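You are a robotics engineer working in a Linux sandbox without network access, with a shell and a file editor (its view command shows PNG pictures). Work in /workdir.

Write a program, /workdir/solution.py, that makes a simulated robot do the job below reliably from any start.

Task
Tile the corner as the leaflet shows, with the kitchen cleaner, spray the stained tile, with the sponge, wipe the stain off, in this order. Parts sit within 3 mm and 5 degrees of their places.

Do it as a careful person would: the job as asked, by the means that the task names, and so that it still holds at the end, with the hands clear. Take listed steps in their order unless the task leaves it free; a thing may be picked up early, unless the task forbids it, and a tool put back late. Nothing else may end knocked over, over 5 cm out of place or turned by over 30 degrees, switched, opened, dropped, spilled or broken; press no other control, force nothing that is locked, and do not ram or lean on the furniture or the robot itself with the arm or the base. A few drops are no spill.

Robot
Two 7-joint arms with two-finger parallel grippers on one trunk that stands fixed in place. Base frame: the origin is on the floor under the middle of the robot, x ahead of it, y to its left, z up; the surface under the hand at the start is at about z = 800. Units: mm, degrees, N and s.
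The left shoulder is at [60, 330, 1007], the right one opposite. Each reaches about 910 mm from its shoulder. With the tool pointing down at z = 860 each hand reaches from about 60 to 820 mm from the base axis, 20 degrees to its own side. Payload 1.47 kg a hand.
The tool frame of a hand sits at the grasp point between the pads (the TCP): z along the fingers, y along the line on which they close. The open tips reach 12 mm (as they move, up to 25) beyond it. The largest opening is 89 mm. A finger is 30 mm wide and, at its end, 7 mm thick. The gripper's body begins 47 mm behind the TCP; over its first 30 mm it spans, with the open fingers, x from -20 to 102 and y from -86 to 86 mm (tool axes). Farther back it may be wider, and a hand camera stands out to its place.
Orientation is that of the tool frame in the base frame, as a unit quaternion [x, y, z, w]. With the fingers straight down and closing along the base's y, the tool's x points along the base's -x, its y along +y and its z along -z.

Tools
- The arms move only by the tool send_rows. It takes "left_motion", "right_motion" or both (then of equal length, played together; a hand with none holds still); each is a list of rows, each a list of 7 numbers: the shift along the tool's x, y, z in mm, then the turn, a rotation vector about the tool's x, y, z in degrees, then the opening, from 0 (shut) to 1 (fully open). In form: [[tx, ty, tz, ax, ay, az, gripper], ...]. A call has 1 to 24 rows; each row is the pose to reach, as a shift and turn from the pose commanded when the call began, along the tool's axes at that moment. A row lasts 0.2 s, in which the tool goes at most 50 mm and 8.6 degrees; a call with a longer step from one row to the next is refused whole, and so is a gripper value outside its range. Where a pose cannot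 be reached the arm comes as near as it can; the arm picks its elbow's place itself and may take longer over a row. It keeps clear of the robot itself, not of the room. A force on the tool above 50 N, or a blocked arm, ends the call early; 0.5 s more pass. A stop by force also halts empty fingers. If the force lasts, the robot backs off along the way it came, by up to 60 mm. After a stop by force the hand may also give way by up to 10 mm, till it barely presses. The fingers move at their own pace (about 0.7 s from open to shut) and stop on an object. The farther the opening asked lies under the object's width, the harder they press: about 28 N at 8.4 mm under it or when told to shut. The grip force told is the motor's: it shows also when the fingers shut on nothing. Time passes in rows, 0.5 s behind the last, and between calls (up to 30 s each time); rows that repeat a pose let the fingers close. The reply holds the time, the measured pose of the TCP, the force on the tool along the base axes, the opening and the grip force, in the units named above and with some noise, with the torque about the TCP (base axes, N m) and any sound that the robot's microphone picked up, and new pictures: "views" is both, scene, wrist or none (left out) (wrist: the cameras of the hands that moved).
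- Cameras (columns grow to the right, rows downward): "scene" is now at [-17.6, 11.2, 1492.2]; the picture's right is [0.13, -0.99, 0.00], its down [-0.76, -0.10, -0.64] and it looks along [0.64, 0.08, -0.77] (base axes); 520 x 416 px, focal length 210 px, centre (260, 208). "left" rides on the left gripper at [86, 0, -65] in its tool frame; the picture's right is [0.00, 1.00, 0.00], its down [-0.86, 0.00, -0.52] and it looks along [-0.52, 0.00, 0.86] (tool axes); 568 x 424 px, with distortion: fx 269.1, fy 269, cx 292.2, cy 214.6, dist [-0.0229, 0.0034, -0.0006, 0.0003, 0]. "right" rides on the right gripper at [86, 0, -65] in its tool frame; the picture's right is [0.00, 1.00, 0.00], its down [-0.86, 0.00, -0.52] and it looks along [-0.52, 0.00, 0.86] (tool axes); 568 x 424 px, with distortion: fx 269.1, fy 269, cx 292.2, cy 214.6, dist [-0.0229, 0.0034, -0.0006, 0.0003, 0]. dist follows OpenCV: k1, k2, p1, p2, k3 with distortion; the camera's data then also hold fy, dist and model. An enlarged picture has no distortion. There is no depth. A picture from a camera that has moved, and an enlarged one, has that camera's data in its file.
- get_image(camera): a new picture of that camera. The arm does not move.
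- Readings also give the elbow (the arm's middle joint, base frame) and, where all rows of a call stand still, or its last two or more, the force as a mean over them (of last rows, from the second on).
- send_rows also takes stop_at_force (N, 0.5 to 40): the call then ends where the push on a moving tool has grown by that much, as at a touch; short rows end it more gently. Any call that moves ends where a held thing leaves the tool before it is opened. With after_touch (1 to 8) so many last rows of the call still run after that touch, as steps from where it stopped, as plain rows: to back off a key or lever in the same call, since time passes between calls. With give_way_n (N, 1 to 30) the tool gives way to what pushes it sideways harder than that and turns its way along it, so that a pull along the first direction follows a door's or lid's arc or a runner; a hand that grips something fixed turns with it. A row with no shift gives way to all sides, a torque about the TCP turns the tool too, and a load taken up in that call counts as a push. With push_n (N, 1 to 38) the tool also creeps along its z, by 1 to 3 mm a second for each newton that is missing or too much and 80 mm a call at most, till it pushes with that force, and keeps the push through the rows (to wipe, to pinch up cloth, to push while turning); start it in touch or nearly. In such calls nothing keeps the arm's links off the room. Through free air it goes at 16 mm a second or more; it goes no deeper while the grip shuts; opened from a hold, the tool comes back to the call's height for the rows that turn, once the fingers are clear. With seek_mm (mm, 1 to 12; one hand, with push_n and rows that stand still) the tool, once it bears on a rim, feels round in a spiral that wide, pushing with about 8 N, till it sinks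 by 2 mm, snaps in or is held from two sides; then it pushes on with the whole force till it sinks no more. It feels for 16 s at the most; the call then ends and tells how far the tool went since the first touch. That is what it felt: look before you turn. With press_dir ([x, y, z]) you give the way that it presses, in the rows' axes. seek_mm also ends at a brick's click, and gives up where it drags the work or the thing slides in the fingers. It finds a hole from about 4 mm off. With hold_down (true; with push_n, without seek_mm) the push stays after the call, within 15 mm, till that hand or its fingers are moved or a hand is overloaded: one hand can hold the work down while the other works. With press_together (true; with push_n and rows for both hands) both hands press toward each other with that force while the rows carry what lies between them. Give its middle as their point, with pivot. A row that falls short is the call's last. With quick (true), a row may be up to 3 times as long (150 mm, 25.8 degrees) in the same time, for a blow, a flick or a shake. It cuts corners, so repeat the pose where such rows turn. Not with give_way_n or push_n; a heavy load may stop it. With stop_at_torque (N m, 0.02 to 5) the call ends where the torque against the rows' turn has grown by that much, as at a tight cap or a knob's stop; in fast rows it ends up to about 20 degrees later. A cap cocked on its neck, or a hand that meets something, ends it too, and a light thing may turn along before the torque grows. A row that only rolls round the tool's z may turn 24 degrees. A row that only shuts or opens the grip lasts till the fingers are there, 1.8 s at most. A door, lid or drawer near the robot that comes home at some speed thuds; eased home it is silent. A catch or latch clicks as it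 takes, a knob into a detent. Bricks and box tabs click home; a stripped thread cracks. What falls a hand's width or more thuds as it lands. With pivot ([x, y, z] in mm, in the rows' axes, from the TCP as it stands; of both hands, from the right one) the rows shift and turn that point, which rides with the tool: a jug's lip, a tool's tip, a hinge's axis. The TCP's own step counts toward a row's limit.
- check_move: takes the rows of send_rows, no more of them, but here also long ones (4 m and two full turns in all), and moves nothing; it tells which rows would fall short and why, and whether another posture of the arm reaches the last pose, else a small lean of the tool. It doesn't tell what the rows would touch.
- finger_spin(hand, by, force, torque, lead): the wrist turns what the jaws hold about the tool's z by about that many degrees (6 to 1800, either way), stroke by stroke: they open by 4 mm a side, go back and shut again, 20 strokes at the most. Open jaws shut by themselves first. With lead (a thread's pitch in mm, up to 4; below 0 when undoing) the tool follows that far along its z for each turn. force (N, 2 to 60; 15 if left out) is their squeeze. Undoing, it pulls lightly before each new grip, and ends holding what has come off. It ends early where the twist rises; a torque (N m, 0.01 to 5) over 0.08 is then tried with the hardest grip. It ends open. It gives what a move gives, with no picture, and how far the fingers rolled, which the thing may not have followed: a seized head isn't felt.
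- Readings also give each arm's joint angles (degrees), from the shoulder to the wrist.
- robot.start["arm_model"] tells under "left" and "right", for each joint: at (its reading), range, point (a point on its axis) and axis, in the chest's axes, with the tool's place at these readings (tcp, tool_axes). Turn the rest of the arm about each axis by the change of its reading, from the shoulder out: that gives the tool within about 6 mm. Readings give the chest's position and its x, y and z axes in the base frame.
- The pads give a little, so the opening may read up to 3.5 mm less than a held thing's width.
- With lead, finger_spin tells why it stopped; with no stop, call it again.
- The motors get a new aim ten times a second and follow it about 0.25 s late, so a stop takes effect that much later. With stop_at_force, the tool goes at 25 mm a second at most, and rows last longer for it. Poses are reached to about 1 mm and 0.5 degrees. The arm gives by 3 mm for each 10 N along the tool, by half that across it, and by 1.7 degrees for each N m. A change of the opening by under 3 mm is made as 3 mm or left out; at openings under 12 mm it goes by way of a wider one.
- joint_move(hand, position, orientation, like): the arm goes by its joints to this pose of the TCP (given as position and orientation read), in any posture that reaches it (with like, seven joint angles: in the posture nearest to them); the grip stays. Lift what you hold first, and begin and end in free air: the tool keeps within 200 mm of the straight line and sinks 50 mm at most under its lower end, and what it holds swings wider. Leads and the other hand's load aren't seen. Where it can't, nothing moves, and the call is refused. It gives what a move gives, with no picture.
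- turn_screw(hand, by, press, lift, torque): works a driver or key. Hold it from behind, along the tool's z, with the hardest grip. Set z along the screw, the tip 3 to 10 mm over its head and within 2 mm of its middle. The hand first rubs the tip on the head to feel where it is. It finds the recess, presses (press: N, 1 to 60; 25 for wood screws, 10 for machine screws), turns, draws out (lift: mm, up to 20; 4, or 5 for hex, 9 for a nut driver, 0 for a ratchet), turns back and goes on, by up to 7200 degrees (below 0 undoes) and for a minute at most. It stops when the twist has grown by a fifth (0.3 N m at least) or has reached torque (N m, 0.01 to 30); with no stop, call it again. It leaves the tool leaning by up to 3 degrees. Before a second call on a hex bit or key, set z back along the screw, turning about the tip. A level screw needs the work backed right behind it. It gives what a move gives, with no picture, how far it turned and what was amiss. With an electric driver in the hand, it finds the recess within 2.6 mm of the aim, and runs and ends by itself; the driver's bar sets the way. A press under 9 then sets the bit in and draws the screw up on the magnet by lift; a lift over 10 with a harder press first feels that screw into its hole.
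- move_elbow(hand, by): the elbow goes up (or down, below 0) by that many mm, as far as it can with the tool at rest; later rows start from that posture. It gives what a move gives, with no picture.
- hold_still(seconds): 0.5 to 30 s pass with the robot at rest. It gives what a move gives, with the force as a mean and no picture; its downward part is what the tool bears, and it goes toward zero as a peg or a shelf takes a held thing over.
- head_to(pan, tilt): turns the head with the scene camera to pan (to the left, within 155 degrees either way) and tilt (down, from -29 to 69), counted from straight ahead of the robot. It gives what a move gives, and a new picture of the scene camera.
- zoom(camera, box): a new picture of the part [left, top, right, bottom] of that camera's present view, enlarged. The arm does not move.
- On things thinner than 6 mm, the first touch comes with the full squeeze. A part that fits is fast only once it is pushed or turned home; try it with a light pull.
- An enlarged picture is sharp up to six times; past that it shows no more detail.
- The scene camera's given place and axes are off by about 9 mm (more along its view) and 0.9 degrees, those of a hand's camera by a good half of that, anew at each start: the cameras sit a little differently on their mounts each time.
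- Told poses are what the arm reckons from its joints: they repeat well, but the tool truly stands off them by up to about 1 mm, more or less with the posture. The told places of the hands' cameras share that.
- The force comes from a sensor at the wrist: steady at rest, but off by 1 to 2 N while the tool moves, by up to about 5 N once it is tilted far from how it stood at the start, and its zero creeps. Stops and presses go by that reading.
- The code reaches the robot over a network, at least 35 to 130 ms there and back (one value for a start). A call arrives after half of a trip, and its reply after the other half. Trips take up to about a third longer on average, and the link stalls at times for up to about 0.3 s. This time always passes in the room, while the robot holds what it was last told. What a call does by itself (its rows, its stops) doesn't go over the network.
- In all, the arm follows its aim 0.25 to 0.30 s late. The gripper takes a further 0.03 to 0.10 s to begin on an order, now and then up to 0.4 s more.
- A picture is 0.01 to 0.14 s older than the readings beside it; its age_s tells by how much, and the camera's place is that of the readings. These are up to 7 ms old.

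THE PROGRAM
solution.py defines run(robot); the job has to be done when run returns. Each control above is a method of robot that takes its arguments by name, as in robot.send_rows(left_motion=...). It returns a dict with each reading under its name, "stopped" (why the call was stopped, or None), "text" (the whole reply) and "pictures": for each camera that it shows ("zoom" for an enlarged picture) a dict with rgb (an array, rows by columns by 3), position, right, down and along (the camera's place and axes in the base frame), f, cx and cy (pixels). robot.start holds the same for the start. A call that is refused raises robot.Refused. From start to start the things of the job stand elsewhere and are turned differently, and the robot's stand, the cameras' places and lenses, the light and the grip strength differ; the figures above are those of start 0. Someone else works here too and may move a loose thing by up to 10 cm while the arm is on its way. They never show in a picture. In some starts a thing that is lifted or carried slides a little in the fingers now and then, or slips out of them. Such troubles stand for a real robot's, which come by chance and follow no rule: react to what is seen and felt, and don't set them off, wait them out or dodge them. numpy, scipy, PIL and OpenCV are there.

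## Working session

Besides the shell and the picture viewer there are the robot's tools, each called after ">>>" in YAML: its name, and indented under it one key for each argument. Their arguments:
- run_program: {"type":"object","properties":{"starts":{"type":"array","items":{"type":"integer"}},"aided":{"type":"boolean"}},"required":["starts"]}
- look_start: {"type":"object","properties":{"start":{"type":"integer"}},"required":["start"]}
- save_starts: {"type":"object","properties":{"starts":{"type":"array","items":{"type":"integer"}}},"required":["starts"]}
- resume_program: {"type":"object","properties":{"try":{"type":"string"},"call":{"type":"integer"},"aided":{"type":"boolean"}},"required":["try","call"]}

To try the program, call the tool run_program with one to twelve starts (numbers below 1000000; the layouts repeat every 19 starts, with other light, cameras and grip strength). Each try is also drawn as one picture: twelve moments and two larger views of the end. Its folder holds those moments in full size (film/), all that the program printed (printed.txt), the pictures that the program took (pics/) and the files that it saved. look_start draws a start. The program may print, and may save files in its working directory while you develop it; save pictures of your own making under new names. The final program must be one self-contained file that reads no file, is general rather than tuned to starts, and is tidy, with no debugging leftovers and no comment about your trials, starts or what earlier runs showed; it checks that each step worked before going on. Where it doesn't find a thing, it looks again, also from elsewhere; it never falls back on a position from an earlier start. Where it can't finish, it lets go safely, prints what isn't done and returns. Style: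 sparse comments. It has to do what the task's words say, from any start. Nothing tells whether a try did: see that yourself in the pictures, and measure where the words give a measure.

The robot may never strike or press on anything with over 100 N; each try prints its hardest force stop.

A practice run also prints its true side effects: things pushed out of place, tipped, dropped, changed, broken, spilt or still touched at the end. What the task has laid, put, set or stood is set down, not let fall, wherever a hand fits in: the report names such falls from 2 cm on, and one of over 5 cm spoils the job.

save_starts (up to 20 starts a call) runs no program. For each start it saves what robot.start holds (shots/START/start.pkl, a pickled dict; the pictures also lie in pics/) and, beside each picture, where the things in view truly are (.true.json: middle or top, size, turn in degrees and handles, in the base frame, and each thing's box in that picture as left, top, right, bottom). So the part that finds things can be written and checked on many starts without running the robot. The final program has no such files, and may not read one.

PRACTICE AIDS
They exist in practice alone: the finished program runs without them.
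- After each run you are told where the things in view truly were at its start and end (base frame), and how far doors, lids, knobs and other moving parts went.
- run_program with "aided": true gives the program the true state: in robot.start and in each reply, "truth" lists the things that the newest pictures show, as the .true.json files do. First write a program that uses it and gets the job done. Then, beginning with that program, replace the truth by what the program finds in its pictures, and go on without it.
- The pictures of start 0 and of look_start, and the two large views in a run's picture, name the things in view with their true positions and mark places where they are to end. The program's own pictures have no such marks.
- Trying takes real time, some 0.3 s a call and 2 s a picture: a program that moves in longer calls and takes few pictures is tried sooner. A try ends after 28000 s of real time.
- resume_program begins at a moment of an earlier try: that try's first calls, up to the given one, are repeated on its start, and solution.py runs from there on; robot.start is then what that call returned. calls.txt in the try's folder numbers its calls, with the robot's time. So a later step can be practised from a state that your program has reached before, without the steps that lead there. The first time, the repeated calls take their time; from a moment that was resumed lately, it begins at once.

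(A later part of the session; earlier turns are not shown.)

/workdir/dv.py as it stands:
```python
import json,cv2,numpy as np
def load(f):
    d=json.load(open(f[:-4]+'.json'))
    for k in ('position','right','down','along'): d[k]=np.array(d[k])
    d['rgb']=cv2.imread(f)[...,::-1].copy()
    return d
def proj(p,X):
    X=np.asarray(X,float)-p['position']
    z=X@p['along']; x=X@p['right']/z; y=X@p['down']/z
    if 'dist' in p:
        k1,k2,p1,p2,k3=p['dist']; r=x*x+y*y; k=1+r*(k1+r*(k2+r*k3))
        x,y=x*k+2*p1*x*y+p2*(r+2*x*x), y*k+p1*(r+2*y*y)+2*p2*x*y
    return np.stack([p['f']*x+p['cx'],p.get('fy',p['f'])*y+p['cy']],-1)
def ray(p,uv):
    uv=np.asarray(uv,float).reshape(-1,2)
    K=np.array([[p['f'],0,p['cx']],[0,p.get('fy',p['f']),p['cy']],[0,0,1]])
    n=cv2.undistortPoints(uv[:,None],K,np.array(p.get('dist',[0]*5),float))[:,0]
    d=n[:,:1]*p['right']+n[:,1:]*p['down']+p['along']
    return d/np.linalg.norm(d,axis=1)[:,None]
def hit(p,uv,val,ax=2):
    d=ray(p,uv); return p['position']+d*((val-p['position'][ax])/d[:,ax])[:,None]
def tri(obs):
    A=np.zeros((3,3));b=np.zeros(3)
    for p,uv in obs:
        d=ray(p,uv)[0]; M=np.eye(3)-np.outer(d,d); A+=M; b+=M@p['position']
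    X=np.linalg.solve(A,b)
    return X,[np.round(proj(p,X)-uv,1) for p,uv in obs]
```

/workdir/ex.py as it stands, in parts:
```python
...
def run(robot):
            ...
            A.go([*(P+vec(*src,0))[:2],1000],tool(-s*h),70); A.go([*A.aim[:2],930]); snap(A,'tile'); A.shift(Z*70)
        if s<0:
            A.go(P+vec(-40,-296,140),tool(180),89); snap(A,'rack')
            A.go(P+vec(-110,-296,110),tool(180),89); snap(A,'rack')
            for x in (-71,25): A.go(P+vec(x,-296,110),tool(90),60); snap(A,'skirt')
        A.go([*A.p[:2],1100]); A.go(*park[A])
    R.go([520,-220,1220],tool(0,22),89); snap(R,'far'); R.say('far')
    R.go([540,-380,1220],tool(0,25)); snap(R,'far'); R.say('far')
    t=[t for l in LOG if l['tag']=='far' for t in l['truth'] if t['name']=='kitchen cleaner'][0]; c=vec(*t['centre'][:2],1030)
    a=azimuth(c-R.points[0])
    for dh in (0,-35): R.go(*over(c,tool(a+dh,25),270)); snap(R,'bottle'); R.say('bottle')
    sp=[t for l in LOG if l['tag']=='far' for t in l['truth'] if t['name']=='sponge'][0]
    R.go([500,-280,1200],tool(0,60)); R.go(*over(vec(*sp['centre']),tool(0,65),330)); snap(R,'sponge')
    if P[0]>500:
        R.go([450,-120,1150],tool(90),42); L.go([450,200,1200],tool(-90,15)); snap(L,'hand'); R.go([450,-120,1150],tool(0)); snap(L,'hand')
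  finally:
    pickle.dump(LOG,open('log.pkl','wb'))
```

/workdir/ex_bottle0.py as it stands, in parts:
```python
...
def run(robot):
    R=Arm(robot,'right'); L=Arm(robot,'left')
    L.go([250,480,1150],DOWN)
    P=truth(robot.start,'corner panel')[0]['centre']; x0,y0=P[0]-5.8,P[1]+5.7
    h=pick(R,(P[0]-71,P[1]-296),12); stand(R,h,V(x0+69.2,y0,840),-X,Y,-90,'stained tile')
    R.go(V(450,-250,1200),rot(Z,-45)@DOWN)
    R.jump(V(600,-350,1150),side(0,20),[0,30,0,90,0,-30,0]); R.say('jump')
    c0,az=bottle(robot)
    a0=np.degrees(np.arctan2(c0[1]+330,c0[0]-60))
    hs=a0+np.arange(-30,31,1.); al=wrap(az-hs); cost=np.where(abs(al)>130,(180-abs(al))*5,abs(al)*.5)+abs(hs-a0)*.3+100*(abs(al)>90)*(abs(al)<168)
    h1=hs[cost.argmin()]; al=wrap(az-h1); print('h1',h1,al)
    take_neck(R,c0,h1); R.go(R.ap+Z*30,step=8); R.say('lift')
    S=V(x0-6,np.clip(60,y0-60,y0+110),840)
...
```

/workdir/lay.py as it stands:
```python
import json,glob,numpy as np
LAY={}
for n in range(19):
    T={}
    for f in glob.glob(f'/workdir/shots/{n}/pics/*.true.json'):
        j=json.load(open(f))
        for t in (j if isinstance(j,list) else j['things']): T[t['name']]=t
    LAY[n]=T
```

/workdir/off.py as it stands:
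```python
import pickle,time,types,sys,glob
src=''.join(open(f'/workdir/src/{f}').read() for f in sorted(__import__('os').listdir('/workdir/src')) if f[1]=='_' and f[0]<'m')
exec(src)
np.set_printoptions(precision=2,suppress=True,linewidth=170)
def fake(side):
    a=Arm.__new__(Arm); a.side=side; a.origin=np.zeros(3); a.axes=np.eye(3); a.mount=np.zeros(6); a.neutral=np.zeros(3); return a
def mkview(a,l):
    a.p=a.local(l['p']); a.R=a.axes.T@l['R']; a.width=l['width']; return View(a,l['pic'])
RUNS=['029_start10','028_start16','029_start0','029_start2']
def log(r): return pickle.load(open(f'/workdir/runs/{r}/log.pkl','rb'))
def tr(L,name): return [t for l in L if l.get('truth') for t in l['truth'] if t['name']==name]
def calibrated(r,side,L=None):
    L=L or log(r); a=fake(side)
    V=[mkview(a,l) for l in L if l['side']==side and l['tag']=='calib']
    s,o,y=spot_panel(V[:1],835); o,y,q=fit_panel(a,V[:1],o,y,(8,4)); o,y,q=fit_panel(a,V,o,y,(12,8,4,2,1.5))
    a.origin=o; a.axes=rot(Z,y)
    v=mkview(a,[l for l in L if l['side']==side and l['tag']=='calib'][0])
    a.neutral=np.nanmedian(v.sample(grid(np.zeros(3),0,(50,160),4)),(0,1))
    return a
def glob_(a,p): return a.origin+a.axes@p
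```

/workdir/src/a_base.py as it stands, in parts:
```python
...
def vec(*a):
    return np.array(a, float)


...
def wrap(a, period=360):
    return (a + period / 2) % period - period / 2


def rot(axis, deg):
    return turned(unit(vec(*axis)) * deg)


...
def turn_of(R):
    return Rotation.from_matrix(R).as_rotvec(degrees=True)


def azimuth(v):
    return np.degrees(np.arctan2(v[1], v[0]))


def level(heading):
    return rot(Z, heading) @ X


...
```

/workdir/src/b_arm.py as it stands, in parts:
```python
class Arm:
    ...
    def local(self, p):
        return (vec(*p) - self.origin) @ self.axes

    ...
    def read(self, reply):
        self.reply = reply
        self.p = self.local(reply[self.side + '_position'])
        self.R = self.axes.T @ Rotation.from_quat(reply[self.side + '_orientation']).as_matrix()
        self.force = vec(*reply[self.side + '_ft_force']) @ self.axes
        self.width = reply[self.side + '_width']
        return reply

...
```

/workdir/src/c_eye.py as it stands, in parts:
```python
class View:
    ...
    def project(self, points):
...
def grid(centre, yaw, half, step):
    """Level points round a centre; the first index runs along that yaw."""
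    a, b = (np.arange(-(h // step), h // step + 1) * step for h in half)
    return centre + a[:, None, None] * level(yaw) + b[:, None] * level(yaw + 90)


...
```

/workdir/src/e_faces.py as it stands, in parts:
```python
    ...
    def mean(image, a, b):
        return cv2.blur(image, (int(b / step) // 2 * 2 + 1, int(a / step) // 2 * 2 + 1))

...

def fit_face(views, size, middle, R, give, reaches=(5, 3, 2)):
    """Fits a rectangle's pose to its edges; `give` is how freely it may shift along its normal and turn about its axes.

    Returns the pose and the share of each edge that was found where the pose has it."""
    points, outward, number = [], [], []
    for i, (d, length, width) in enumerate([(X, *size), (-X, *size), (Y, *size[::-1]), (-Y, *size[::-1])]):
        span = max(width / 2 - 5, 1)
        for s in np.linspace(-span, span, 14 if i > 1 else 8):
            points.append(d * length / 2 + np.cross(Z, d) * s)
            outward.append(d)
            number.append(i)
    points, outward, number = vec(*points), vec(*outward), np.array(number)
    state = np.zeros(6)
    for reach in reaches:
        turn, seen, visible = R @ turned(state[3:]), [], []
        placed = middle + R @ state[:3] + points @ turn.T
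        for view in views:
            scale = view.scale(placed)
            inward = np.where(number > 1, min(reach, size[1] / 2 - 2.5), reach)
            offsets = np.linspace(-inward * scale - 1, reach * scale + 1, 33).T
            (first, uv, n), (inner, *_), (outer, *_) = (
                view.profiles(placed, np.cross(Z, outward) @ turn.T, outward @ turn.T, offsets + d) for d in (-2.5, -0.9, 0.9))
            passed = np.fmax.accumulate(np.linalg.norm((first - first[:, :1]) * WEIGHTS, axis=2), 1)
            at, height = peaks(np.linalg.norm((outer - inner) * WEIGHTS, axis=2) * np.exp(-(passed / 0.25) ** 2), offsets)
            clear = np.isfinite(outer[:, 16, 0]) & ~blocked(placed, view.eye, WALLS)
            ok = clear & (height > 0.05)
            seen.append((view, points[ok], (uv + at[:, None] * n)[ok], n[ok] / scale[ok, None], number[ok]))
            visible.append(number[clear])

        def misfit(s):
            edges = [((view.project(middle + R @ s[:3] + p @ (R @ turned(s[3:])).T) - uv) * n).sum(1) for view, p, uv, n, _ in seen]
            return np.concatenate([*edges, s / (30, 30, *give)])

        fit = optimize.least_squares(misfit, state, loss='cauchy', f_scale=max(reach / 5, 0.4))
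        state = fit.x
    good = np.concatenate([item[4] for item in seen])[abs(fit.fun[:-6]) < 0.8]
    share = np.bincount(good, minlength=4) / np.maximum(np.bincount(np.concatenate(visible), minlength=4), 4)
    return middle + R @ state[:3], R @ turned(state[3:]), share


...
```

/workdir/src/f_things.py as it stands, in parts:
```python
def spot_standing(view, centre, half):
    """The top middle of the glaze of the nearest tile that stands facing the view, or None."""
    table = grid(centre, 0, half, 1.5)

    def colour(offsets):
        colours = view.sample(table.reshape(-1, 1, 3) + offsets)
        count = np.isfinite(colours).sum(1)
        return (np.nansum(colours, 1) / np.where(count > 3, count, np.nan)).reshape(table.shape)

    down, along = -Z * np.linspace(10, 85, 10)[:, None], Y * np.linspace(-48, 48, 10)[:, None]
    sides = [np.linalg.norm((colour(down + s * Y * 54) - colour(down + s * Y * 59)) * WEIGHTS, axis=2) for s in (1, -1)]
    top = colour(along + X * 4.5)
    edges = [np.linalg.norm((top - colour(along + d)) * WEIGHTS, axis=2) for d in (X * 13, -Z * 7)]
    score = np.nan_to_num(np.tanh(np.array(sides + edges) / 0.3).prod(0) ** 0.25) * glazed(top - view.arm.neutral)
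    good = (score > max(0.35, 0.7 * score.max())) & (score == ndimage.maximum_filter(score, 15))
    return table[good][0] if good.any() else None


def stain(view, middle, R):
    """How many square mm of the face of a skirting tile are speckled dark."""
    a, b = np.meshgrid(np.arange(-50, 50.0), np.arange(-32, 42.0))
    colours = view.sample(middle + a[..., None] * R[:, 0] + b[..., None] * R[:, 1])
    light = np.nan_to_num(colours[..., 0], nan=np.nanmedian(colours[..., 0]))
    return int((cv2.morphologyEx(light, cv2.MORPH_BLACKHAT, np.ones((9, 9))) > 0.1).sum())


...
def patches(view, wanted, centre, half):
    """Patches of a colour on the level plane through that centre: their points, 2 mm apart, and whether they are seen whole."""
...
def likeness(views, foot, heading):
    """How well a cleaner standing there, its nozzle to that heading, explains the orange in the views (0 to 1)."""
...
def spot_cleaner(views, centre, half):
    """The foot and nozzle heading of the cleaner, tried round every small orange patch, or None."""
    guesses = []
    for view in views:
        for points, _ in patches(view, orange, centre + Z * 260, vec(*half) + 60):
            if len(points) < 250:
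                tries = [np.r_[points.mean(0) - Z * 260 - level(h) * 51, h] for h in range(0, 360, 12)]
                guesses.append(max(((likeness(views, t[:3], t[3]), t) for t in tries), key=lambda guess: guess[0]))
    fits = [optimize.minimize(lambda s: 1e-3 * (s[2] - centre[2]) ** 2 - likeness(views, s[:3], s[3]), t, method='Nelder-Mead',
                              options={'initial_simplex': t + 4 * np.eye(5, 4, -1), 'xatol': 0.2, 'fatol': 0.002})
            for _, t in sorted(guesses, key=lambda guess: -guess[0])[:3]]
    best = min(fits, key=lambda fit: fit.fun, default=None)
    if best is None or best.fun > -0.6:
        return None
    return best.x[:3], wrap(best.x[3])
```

```bash
cd /workdir && python3 - <<'E'
s=open('src/e_faces.py').read()
s=s.replace("def fit_face(views, size, middle, R, give, reaches=(5, 3, 2)):","def fit_face(views, size, middle, R, give, sides=4):")
s=s.replace("(-Y, *size[::-1])]):","(-Y, *size[::-1])][:sides]):").replace("for reach in reaches:\n        turn, seen","for reach in (5, 3, 2):\n        turn, seen")
s=s.replace("np.bincount(good, minlength=4) / np.maximum(np.bincount(np.concatenate(visible), minlength=4), 4)","np.bincount(good, minlength=sides) / np.maximum(np.bincount(np.concatenate(visible), minlength=sides), 4)")
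s=s.replace("            inward = np.where(number > 1, min(reach, size[1] / 2 - 2.5), reach)\n","").replace("offsets = np.linspace(-inward * scale - 1, reach * scale + 1, 33).T","offsets = np.linspace(-1, 1, 33) * (reach * scale + 1)[:, None]")
s=s.replace("span = max(width / 2 - 5, 1)\n        for s in np.linspace(-span, span, 14 if i > 1 else 8):","for s in np.linspace(-1, 1, 14 if width > 60 else 8) * (width / 2 - 5):")
open('src/e_faces.py','w').write(s)
s=open('src/f_things.py').read()
s=s.replace('''"""The top middle of the glaze of the nearest tile that stands facing the view, or None."""''','''"""The middle and axes of the glaze of the nearest skirting tile that faces the view, or None."""''')
s=s.replace('''    return table[good][0] if good.any() else None
''','''    for p in table[good]:
        middle, R, share = fit_face([view], (113, 85), p - Z * 42.5, vec(-Y, Z, -X).T, (10, 0.1, 10, 0.1), sides=3)
        if share.min() > 0.4 and share.mean() > 0.65:
            return middle - R[:, 1] * 10, R
    return None
''')
open('src/f_things.py','w').write(s)
E
cat > t.py <<'E'
from off import *
for r in RUNS:
    L=log(r); a=calibrated(r,'right',L); print(r)
    t=tr(L,'kitchen cleaner')[0]; az=wrap(t['yaw']+180); c=a.local(vec(*t['centre'][:2],800)-2.7*level(az)); az-=azimuth(a.axes[:,0])
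    if r==RUNS[0]:
        V=[mkview(a,l) for l in L if l['tag']=='bottle']; print(likeness(V,c,az),c,az)
        for view in V:
            for points,_ in patches(view,orange,vec(400,-350,225),(300,360)):
                tries = [np.r_[points.mean(0) - Z * 260 - level(h) * 51, h] for h in range(0, 360, 12)]
                g=max(((likeness(V, t[:3], t[3]), t) for t in tries), key=lambda guess: guess[0])
                print(len(points),(points.mean(0)-c)@rot(Z,az),g[0],g[1]-np.r_[c,az])
    for l in L:
        if l['side']!='right' or 'pic' not in l: continue
        v=mkview(a,l); t0=time.time()
        if l['tag']=='rack':
            f=spot_standing(v,vec(0,-300,81),(130,50))
            if f: m,R=f; print('  rack',glob_(a,m+X*4.5)-tr(L,'stained tile')[0]['centre'],m[2]+52.5,turn_of(R.T@vec(-Y,Z,-X).T),stain(v,m,R),round(time.time()-t0,1))
            else: print(None)
E
time python3 t.py
```

```text
029_start10
0.9049140869788183 [ 437.45 -447.69  -35.97] -29.15151763078119
44 [-58.78 -82.63 260.97] 0.3045877821699686 [-132.85  -13.56    0.97  353.15]
1193 [  7.42 -96.74 260.97] 0.526185614402985 [ -35.31 -138.83    0.97  125.15]
41 [-26.33 -21.07 260.97] 0.28312719068970943 [ 16.63   5.03   0.97 221.15]
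43 [ 56.96   1.07 260.97] 0.27453062332789335 [ 96.86 -47.56   0.97 185.15]
1346 [  2.89 -70.17 260.97] 0.5588189413301893 [ 14.93 -83.43   0.97 185.15]
13 [-28.46  15.83 260.97] 0.1650975916310575 [  8.36 -16.47   0.97 149.15]
43 [ 56.8   -0.84 260.97] 0.27320300668958875 [ 90.46 -58.38   0.97 173.15]
  rack [ 0.01 -0.51 -1.12] 78.41765290115109 [-0.   -0.06 -0.  ] 324 0.1
  rack [ 0.3   0.28 -0.71] 78.82728771781566 [-0.    0.06 -0.  ] 498 0.1
028_start16
  rack [ 0.23 -0.2  -2.94] 77.37177886831596 [-0.01  0.22 -0.  ] 207 0.1
  rack [ 0.82  0.12 -2.66] 77.65245924443138 [-0.    0.33 -0.01] 665 0.1
029_start0
  rack [ 1.27  0.01 -1.79] 79.13563899108502 [-0.    0.14 -0.01] 374 0.1
  rack [ 0.93  0.75 -0.96] 79.96245418796275 [ 0.   -0.1  -0.01] 648 0.1
029_start2
  rack [ 0.45 -1.21 -1.97] 76.80811887756431 [-0.01 -0.02 -0.  ] 101 0.1
  rack [ 1.14  0.36 -1.47] 77.30798696046887 [-0.    0.02 -0.01] 486 0.1
real	0m4.112s
user	0m4.061s
sys	0m0.367s
```

```bash
cd /workdir && python3 - <<'E'
s=open('src/f_things.py').read()
s=s.replace('''                tries = [np.r_[points.mean(0) - Z * 260 - level(h) * 51, h] for h in range(0, 360, 12)]
                guesses.append(max(((likeness(views, t[:3], t[3]), t) for t in tries), key=lambda guess: guess[0]))
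''','''                tries = [np.r_[points.mean(0) - Z * 260 - level(h) * r, h] for h in range(0, 360, 8) for r in (50, 56)]
                guesses += sorted(((likeness(views, t[:3], t[3]), t) for t in tries), key=lambda guess: -guess[0])[:3]
''').replace("key=lambda guess: -guess[0])[:3]]\n    best","key=lambda guess: -guess[0])[:10]]\n    best").replace("best.fun > -0.6:","best.fun > -0.68:")
open('src/f_things.py','w').write(s)
E
cat > t.py <<'E'
from off import *
mn=optimize.minimize
def spy(*a,**k):
    f=mn(*a,**k); print(round(-f.fun,2),end=' '); return f
optimize.minimize=spy
for r in RUNS:
    L=log(r); a=calibrated(r,'right',L); print(r)
    t=tr(L,'kitchen cleaner')[0]; az=wrap(t['yaw']+180); c=a.local(vec(*t['centre'][:2],800)-2.7*level(az)); az-=azimuth(a.axes[:,0])
    for tag in ('far','bottle'):
        V=[mkview(a,l) for l in L if l['tag']==tag]; t0=time.time()
        f=spot_cleaner(V,vec(400,-350,-35),(250,300)); print(tag,f and (f[0]-c,wrap(f[1]-az).round(1)),round(time.time()-t0,1))
E
time python3 t.py; cat runs/023_start10/printed.txt | head -40; ls runs/025_start10/pics/*.png runs/025_start16/pics/*.png | tr '\n' ' '
```

```text
029_start10
0.77 0.76 0.77 0.77 0.42 0.42 0.42 0.29 0.29 0.29 far (array([-0.09, -0.35,  0.88]), np.float64(-0.5)) 1.1
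0.92 0.92 0.92 0.4 0.92 0.92 0.41 0.42 0.39 0.42 bottle (array([-1.5 ,  0.83,  1.3 ]), np.float64(-0.3)) 1.4
028_start16
0.9 0.9 0.9 0.9 0.9 0.9 0.58 0.58 0.57 0.56 far (array([ 0.99,  1.3 , -1.08]), np.float64(0.8)) 1.0
0.96 0.96 0.96 0.96 0.96 0.96 0.4 0.4 0.4 0.41 bottle (array([ 1.23,  1.4 , -0.49]), np.float64(-0.0)) 1.3
029_start0
0.92 0.92 0.92 0.92 0.92 0.92 0.54 0.54 0.54 0.92 far (array([ 2.44,  0.73, -2.68]), np.float64(-0.3)) 1.6
0.93 0.93 0.93 0.93 0.93 0.94 0.52 0.52 0.5 0.52 bottle (array([ 0.64,  4.3 , -0.88]), np.float64(0.3)) 1.3
029_start2
0.89 0.89 0.89 0.89 0.89 0.89 0.57 0.57 0.57 0.58 far (array([ 2.15, -0.6 ,  1.43]), np.float64(1.8)) 1.0
0.96 0.96 0.96 0.96 0.96 0.96 0.63 0.63 0.46 0.47 bottle (array([ 1.12, -1.37,  1.32]), np.float64(0.5)) 1.3
  top 829.51 0.30000000000000004 41.0
  e 5.6 54.7
   ('in', False, [-2.3, -4.1, 2.0]) ('u', True, [-0.4, -3.7, 2.0], [-0.3, 0.1, -1.5]) ('lev', True, [-0.6, -2.9, 2.2]) ('v', True, [-0.1, -0.8, 2.6], [-0.4, 0.1, -1.6])
(0, -145) [ 400.2 -129.3  835. ]   TRUTH  [400.0, -129.0, 840.0] 0.0 0 [835.0, 845.0]
  top 829.57 0.3 40.7
  e 5.37 54.7
   ('in', False, [-2.0, -1.7, 1.7]) ('u', True, [-0.6, -1.8, 1.5], [-0.8, 0.1, -1.3]) ('lev', False, [-0.1, -2.1, 1.8]) ('z', True, [-0.2, -1.9, 1.5]) ('v', True, [-0.5, -0.1, 1.1], [0.1, -0.9, 0.0])
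(0, -87) [400.2 -71.3 835. ]   TRUTH  [400.0, -71.0, 840.0] 0.0 0 [835.0, 845.0]
  top 829.35 -0.10000000000000003 40.7
  e 5.65 55.1
   ('in', False, [-2.3, -1.7, 1.7]) ('u', True, [-0.6, -1.3, 2.1], [-0.3, 0.0, -1.2]) ('lev', False, [-0.4, -1.4, 1.5]) ('z', True, [-0.4, -1.4, 1.3]) ('v', True, [-0.8, -0.1, 1.4], [0.7, -0.6, 0.0])
(0, 87) [400.2 102.7 835. ]   TRUTH  [400.0, 103.0, 840.0] 180.0 0 [835.0, 845.0]
  top 829.7 0.4 40.7
  e 6.6 54.7
   ('in', False, [-3.5, -1.9, 1.1]) ('u', True, [-2.3, -1.7, 1.0], [0.3, 0.1, -1.2]) ('lev', True, [-2.1, -2.1, 2.4]) ('v', True, [-2.1, 0.0, 2.3], [1.2, -0.6, -0.2])
(0, 145) [400.2 160.7 835. ]   TRUTH  [400.0, 161.0, 840.0] 0.0 0 [835.0, 845.0]
  top 829.75 0.4 21.7
  e 5.43 35.7
   ('in', False, [-2.5, -3.1, 1.8]) ('u', True, [-0.0, -3.0, 2.2], [0.9, -0.9, -0.8]) ('lev', True, [0.3, -3.0, 2.4]) ('v', True, [0.1, -1.7, 2.1], [1.2, -0.3, 0.1])
(38.67, 0) [438.9  15.7 835. ]   TRUTH  [439.0, 16.0, 840.0] 90.0 0 [835.0, 845.0]
  top 829.75 0.7 22.0
  e 5.23 35.7
SLIP left [ 401.9   67.3 1000.3] w 0.0 f [0.4 0.3 0.5] m [-0.05, 0.07, -0.01] q [33, -8, 4, 121, 0, 68, -67] 202.1
   TRUTH  [426.0, 83.0, 850.0] 63.0 0 [845.0, 855.0]
(0, 0) [400.2  15.7 835. ]   TRUTH  [439.0, 16.0, 840.0] 90.0 0 [835.0, 845.0]
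  top 829.84 0.7 21.7
  e 5.82 35.7
   ('in', False, [-1.8, -1.2, 2.0]) ('u', True, [1.2, -1.1, 1.3], [0.1, -0.5, -0.7]) ('lev', True, [1.3, -1.6, 1.7]) ('v', True, [1.3, -1.6, 1.7], [-0.1, -0.6, 0.0])
(-38.67, 0) [361.5  15.7 835. ]   TRUTH  [361.0, 16.0, 840.0] -90.0 0 [835.0, 845.0]
runs/025_start10/pics/000_left.png runs/025_start10/pics/000_right.png runs/025_start10/pics/000_scene.png runs/025_start10/pics/010_right.png runs/025_start10/pics/020_right.png runs/025_start10/pics/029_right.png runs/025_start10/pics/039_right.png runs/025_start10/pics/048_right.png runs/025_start10/pics/060_left.png runs/025_start10/pics/069_left.png runs/025_start10/pics/078_left.png runs/025_start10/pics/087_left.png runs/025_start10/pics/097_left.png runs/025_start10/pics/106_left.png runs/025_start10/pics/116_left.png runs/025_start10/pics/125_left.png runs/025_start10/pics/136_right.png runs/025_start10/pics/145_right.png runs/025_start16/pics/000_left.png runs/025_start16/pics/000_right.png runs/025_start16/pics/000_scene.png runs/025_start16/pics/010_right.png runs/025_start16/pics/018_right.png runs/025_start16/pics/028_right.png runs/025_start16/pics/037_right.png runs/025_start16/pics/047_right.png runs/025_start16/pics/056_right.png runs/025_start16/pics/068_left.png runs/025_start16/pics/078_left.png runs/025_start16/pics/086_left.png runs/025_start16/pics/096_left.png runs/025_start16/pics/106_left.png runs/025_start16/pics/115_left.png runs/025_start16/pics/125_left.png runs/025_start16/pics/134_left.png runs/025_start16/pics/144_right.png runs/025_start16/pics/153_right.png 
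real	0m13.007s
user	0m13.055s
sys	0m0.248s
```

```bash
cd /workdir && grep TRUTH runs/025_start1[06]/printed.txt | cut -c1-150; cat > t.py <<'E'
from off import *
import dv
cells=[((0,-145),55),((0,-87),55),((0,87),55),((0,145),55),((38.67,0),35.7),((0,0),35.7),((-38.67,0),35.7)]
ims=[]
for r,c in (('025_start10','029_start10'),('025_start16','028_start16')):
    L=log(c); A={s:calibrated(c,s,L) for s in('left','right')}
    F=sorted(glob.glob(f'runs/{r}/pics/*.png'))[3:]
    F=F[(2 if '10' in r[-2:] else 1)::2] if True else F
    l0={s:[l for l in L if l['side']==s and 'pic' in l][0] for s in A}
    for f,(cell,w) in zip(F,cells):
        side='left' if 'left' in f else 'right'; pic=dv.load(f); l=l0[side]
        ax=lambda p:vec(p['right'],p['down'],p['along']).T
        R=ax(pic)@ax(l['pic']).T@l['R']; p=pic['position']-R@l['R'].T@(l['pic']['position']-l['p'])
        v=mkview(A[side],dict(p=p,R=R,width=w+4,pic=pic))
        yaw=0 if w>50 else 90
        m,Q,sh=fit_face([v],(113,w),vec(*cell,10),rot(Z,yaw),(1,1,1,1))
        print(f[-22:],m-vec(*cell,10),turn_of(rot(Z,-yaw)@Q),sh)
        im=np.clip(pic['rgb']*1.3,0,255).astype('u1'); cs=vec(*cell,10)+vec((56.5,w/2,0),(56.5,-w/2,0),(-56.5,-w/2,0),(-56.5,w/2,0))@rot(Z,yaw).T
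        for u in v.project(cs): cv2.circle(im,tuple(u.round().astype(int)),1,(255,0,0),-1)
        ims.append(im[40:400,110:470])
ims+=[ims[0]*0]*2
cv2.imwrite('v/a.png',np.vstack([np.hstack(ims[i:i+4]) for i in range(0,16,4)])[...,::-1])
E
python3 t.py
```

```text
runs/025_start10/printed.txt:   TRUTH  [257.0, -285.0, 824.0] -89.0 0 [819.0, 829.0]
runs/025_start10/printed.txt:(0, -145)   TRUTH  [400.0, -129.0, 840.0] 0.0 0 [835.0, 845.0]
runs/025_start10/printed.txt:(0, -87)   TRUTH  [400.0, -71.0, 840.0] 0.0 0 [835.0, 845.0]
runs/025_start10/printed.txt:(0, 87)   TRUTH  [400.0, 103.0, 840.0] -180.0 0 [835.0, 845.0]
runs/025_start10/printed.txt:(0, 145)   TRUTH  [400.0, 161.0, 840.0] 0.0 0 [835.0, 845.0]
runs/025_start10/printed.txt:(38.67, 0)   TRUTH  [439.0, 16.0, 840.0] 90.0 0 [835.0, 845.0]
runs/025_start10/printed.txt:(0, 0)   TRUTH  [400.0, 16.0, 840.0] 90.0 0 [835.0, 845.0]
runs/025_start10/printed.txt:(-38.67, 0)   TRUTH  [361.0, 16.0, 840.0] -90.0 0 [835.0, 845.0]
runs/025_start16/printed.txt:   TRUTH  [357.0, -173.0, 824.0] -84.0 0 [819.0, 829.0]
runs/025_start16/printed.txt:   TRUTH  [356.0, -174.0, 824.0] -92.0 0 [819.0, 829.0]
runs/025_start16/printed.txt:(0, -145)   TRUTH  [500.0, -32.0, 842.0] 0.0 6 [835.0, 850.0]
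runs/025_start16/printed.txt:(0, -87)   TRUTH  [500.0, 29.0, 840.0] 0.0 0 [835.0, 845.0]
runs/025_start16/printed.txt:(0, 87)   TRUTH  [501.0, 203.0, 840.0] -180.0 0 [835.0, 845.0]
runs/025_start16/printed.txt:(0, 145)   TRUTH  [500.0, 261.0, 840.0] 0.0 0 [835.0, 845.0]
runs/025_start16/printed.txt:(38.67, 0)   TRUTH  [539.0, 116.0, 840.0] 90.0 0 [835.0, 845.0]
runs/025_start16/printed.txt:(0, 0)   TRUTH  [500.0, 116.0, 840.0] 90.0 0 [835.0, 845.0]
runs/025_start16/printed.txt:(-38.67, 0)   TRUTH  [462.0, 116.0, 840.0] -90.0 0 [835.0, 845.0]
t10/pics/029_right.png [-0.68  0.89  0.78] [-0.87 -0.12 -0.31] [1. 1. 1. 1.]
t10/pics/048_right.png [-0.03 -0.34 -0.12] [ 0.26 -0.39 -0.05] [1. 1. 1. 1.]
rt10/pics/069_left.png [-0.8   0.16  0.27] [-0.1  -0.33  0.18] [1. 1. 1. 1.]
rt10/pics/087_left.png [-0.43  0.08  0.46] [ 0.04 -0.14 -0.17] [1. 1. 1. 1.]
rt10/pics/106_left.png [-0.15  0.53 -0.28] [ 0.14 -0.    0.06] [0.25 1.   1.   1.  ]
rt10/pics/125_left.png [-0.55 -0.11 -0.31] [-0.02 -0.05 -0.57] [1.   1.   0.79 1.  ]
t10/pics/145_right.png [ 0.32 -4.23 -1.88] [-0.02 -0.67 -0.58] [0.62 0.5  0.93 1.  ]
t16/pics/018_right.png [-0.   -0.01 -0.  ] [ 0.   -0.    0.02] [0.   0.   0.   0.75]
t16/pics/037_right.png [  2.36  -0.77 -10.12] [-0.    1.9  -0.09] [1.   0.88 1.   1.  ]
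t16/pics/056_right.png [  2.17   2.46 -12.02] [-0.08  0.05  0.21] [1.  0.4 1.  1. ]
rt16/pics/078_left.png [ 3.01 -2.37 -4.26] [-0.06 -0.07 -0.04] [0.   0.5  1.   0.79]
rt16/pics/096_left.png [-0.7  -1.18 -9.33] [ 0.06 -0.14 -0.17] [1.   0.   1.   0.93]
rt16/pics/115_left.png [  3.19   1.05 -18.37] [ 0.05 -8.07 -0.01] [1.   1.   0.86 0.43]
rt16/pics/134_left.png [-0.14 -0.71 -8.41] [0.06 0.28 0.07] [0.75 0.88 1.   1.  ]
```

View /workdir/v/a.png

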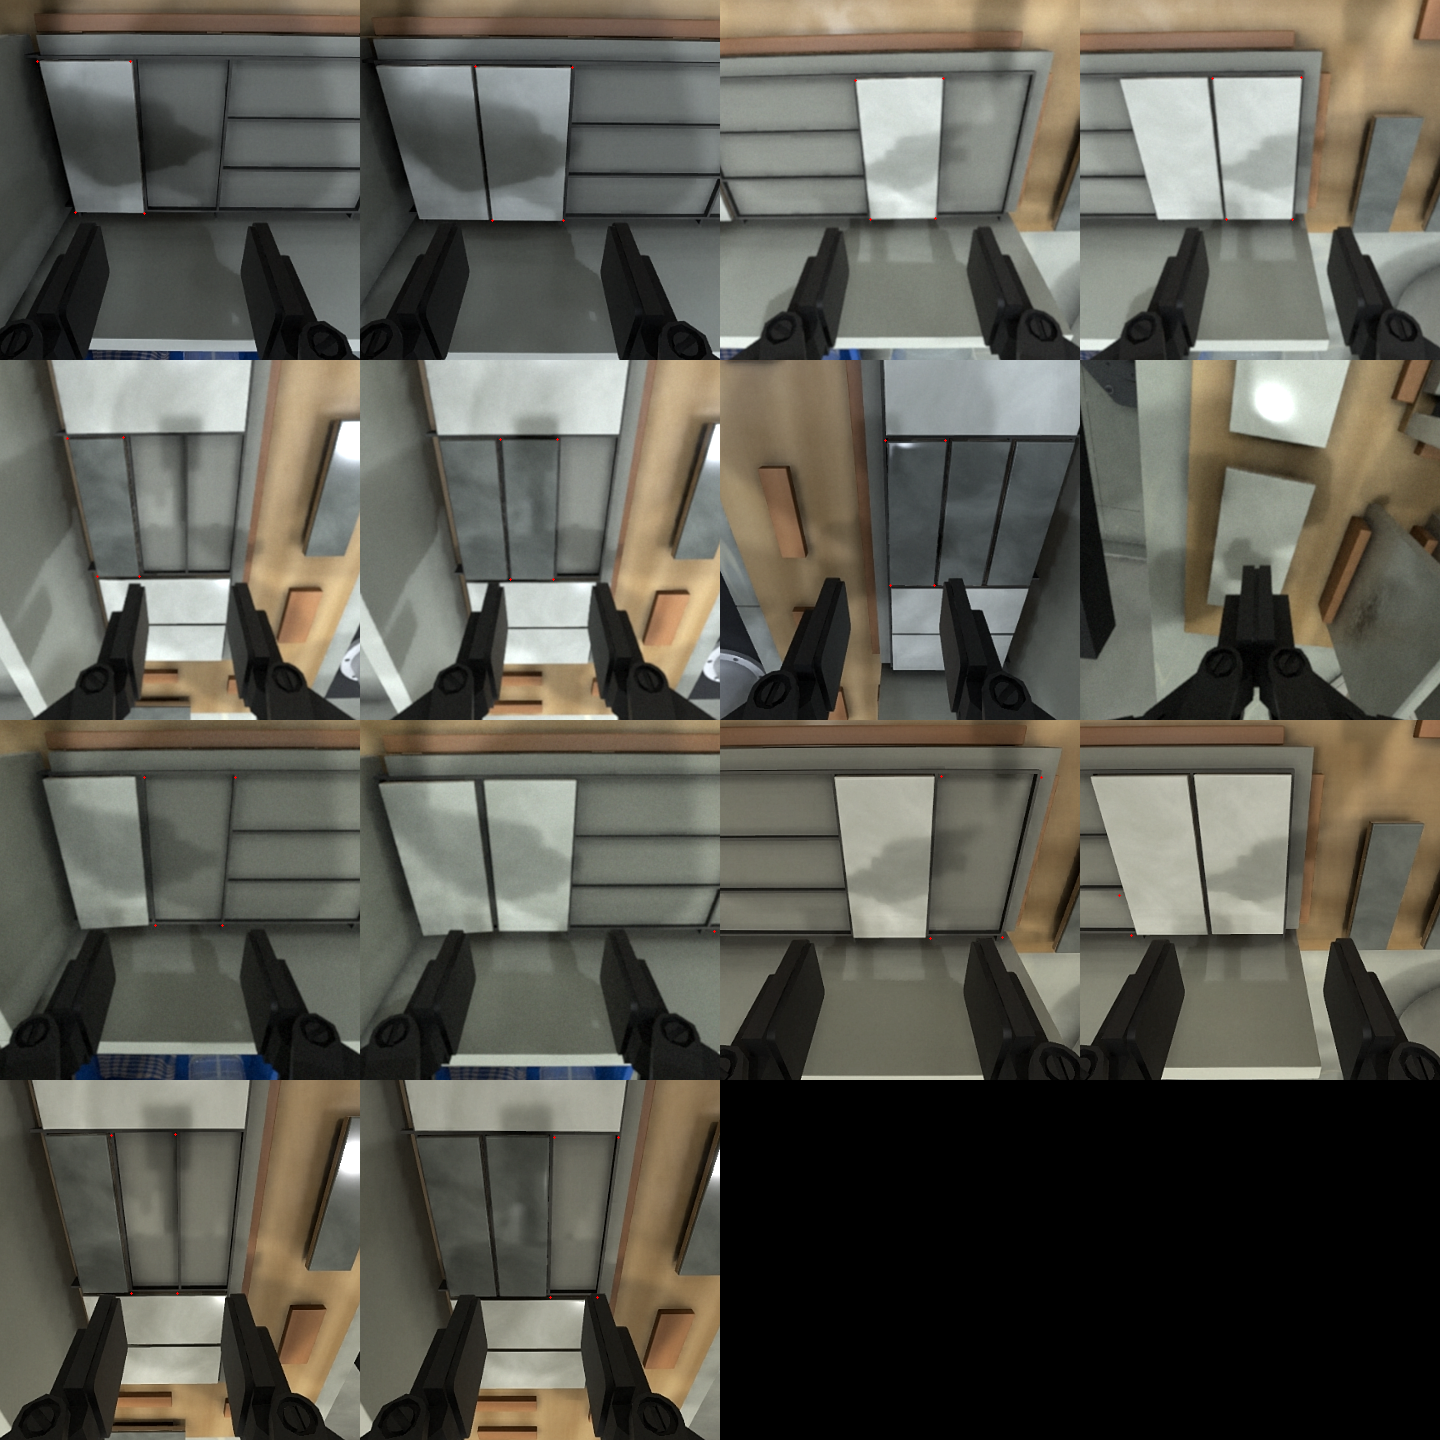

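```bash
cd /workdir && cat > t.py <<'E'
import json,glob,numpy as np,pickle,collections
D=collections.defaultdict(dict)
def add(n,ts):
    for t in ts: D[n%19].setdefault(t['name'],t)
for d in glob.glob('shots/*'):
    for f in glob.glob(d+'/pics/*.true.json'):
        j=json.load(open(f)); add(int(d[6:]),j if isinstance(j,list) else j['things'])
for f in glob.glob('runs/*/log.pkl'):
    for l in pickle.load(open(f,'rb')): add(int(f.split('start')[1].split('/')[0]),l.get('truth') or [])
names=sorted({k for n in D for k in D[n]})
for k in names:
    rows=[(n,D[n][k]) for n in sorted(D) if k in D[n]]
    P={tuple((np.array(t['centre'])-np.array([*D[n]['corner panel']['centre'][:2],835])+(5.8,-5.7,0)).round().astype(int).tolist()) for n,t in rows}
    if 'tile' not in k: print(k,len(rows),rows[0][1].get('size'),rows[0][1].get('foot_top_z'),sorted(P))
E
python3 t.py
```

```text
basin 5 [360.0, 320.0, 150.0] [800.0, 950.0] [(300, 449, 40)]
blue nozzle 9 None None [(328, 7, 233)]
blue trigger 5 None None [(328, 8, 197)]
blue-topped spray bottle 5 [79.0, 79.0, 214.0] [804.0, 1018.0] [(321, -47, 76), (321, -46, 76)]
corner panel 19 [383.0, 151.0, 125.0] [811.0, 936.0] [(6, -6, 38)]
kitchen cleaner 19 [111.0, 58.0, 270.0] [800.0, 1070.0] [(351, -315, 100), (354, -406, 100), (358, -321, 100), (368, -352, 100), (369, -382, 100), (370, -388, 100), (378, -443, 100), (379, -412, 100), (385, -464, 100), (386, -369, 100), (387, -454, 100), (388, -436, 100), (388, -347, 100), (403, -444, 100), (410, -417, 100), (419, -463, 100), (421, -441, 100), (438, -437, 100), (441, -448, 100)]
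kitchen cleaner trigger 5 None None [(361, -316, 190), (372, -376, 190), (376, -352, 190), (387, -406, 190), (473, -466, 190)]
lid 4 [40.0, 40.0, 24.0] [1027.0, 1051.0] [(440, -576, 204)]
measuring jug 6 [173.0, 120.0, 145.0] [800.0, 945.0] [(275, 134, 37)]
nail brush 5 [95.0, 36.0, 34.0] [800.0, 834.0] [(250, -456, -18)]
soap dispenser pump 4 None None [(460, -316, 123)]
sponge 19 None None [(170, -312, -19), (186, -324, -19), (187, -313, -19), (214, -337, -19), (214, -324, -19), (217, -323, -19), (220, -343, -19), (223, -321, -19), (225, -325, -19), (230, -326, -19), (255, -332, -19), (257, -345, -19), (257, -335, -19), (258, -363, -19), (261, -316, -19), (272, -324, -19), (275, -349, -19), (275, -314, -19), (328, -343, -19)]
spray head 14 [85.0, 34.0, 263.0] [814.0, 1076.0] [(321, -44, 110)]
tiling board 19 [760.0, 300.0, 33.0] [800.0, 833.0] [(-45, -26, -19)]
tiling leaflet 9 [420.0, 193.0, 265.0] [800.0, 1065.0] [(14, -643, 98), (16, -642, 98), (19, -642, 98), (19, -641, 98), (20, -641, 98)]
top drawer 3 None None [(40, 354, -149)]
```

```bash
cd /workdir && cat > t.py <<'E'
from off import *
L=log('029_start10'); a=calibrated('029_start10','right',L)
V=[mkview(a,l) for l in L if l['tag'] in('far','sponge')]; rows=[]
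for z in (35,55,75):
    T=grid(vec(300,-300,z),0,(200,220),1); row=[]
    for v in V:
        im=cv2.remap(v.picture['rgb'],v.project(T).astype('f4'),None,cv2.INTER_LINEAR)[::-1,::-1].copy(); im=np.clip(im*1.3,0,255).astype('u1')
        for x in range(100,501,50): cv2.line(im,(0,500-x),(440,500-x),(255,255,0),1); cv2.putText(im,str(x),(0,498-x),0,.4,(255,0,0))
        for y in range(-500,-99,50): cv2.line(im,(-80-y,0),(-80-y,400),(255,255,0),1); cv2.putText(im,str(y),(-80-y,395),0,.4,(255,0,0))
        row.append(im)
    rows.append(np.hstack(row))
cv2.imwrite('v/a.png',np.vstack(rows)[...,::-1])
from lay import LAY
for n in range(19):
    T=LAY[n]; O=vec(*T['corner panel']['centre'][:2],835)+(-5.8,5.7,0)
    s,c=vec(*T['sponge']['centre'])-O,vec(*T['kitchen cleaner']['centre'])-O
    print(n,s[:2].round(),c[:2].round(),round(wrap(T['kitchen cleaner']['yaw']+180)),np.linalg.norm((s-c)[:2]).round())
E
python3 t.py
```

```text
0 [ 186. -324.] [ 379. -412.] 102 212.0
1 [ 220. -343.] [ 410. -417.] 177 204.0
2 [ 257. -345.] [ 386. -369.] -90 131.0
3 [ 214. -324.] [ 370. -388.] -93 169.0
4 [ 261. -316.] [ 438. -437.] 143 214.0
5 [ 275. -314.] [ 403. -444.] 162 182.0
6 [ 258. -363.] [ 387. -454.] -31 158.0
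7 [ 272. -324.] [ 388. -347.] 94 118.0
8 [ 275. -349.] [ 388. -436.] 106 143.0
9 [ 225. -325.] [ 354. -406.] -84 152.0
10 [ 255. -332.] [ 441. -448.] -29 219.0
11 [ 230. -326.] [ 421. -441.] 134 223.0
12 [ 217. -323.] [ 378. -443.] 104 201.0
13 [ 223. -321.] [ 368. -352.] 102 148.0
14 [ 328. -343.] [ 419. -463.] -176 151.0
15 [ 257. -335.] [ 385. -464.] -166 182.0
16 [ 187. -313.] [ 358. -321.] -60 171.0
17 [ 170. -312.] [ 351. -315.] -94 181.0
18 [ 214. -337.] [ 369. -382.] 98 161.0
```

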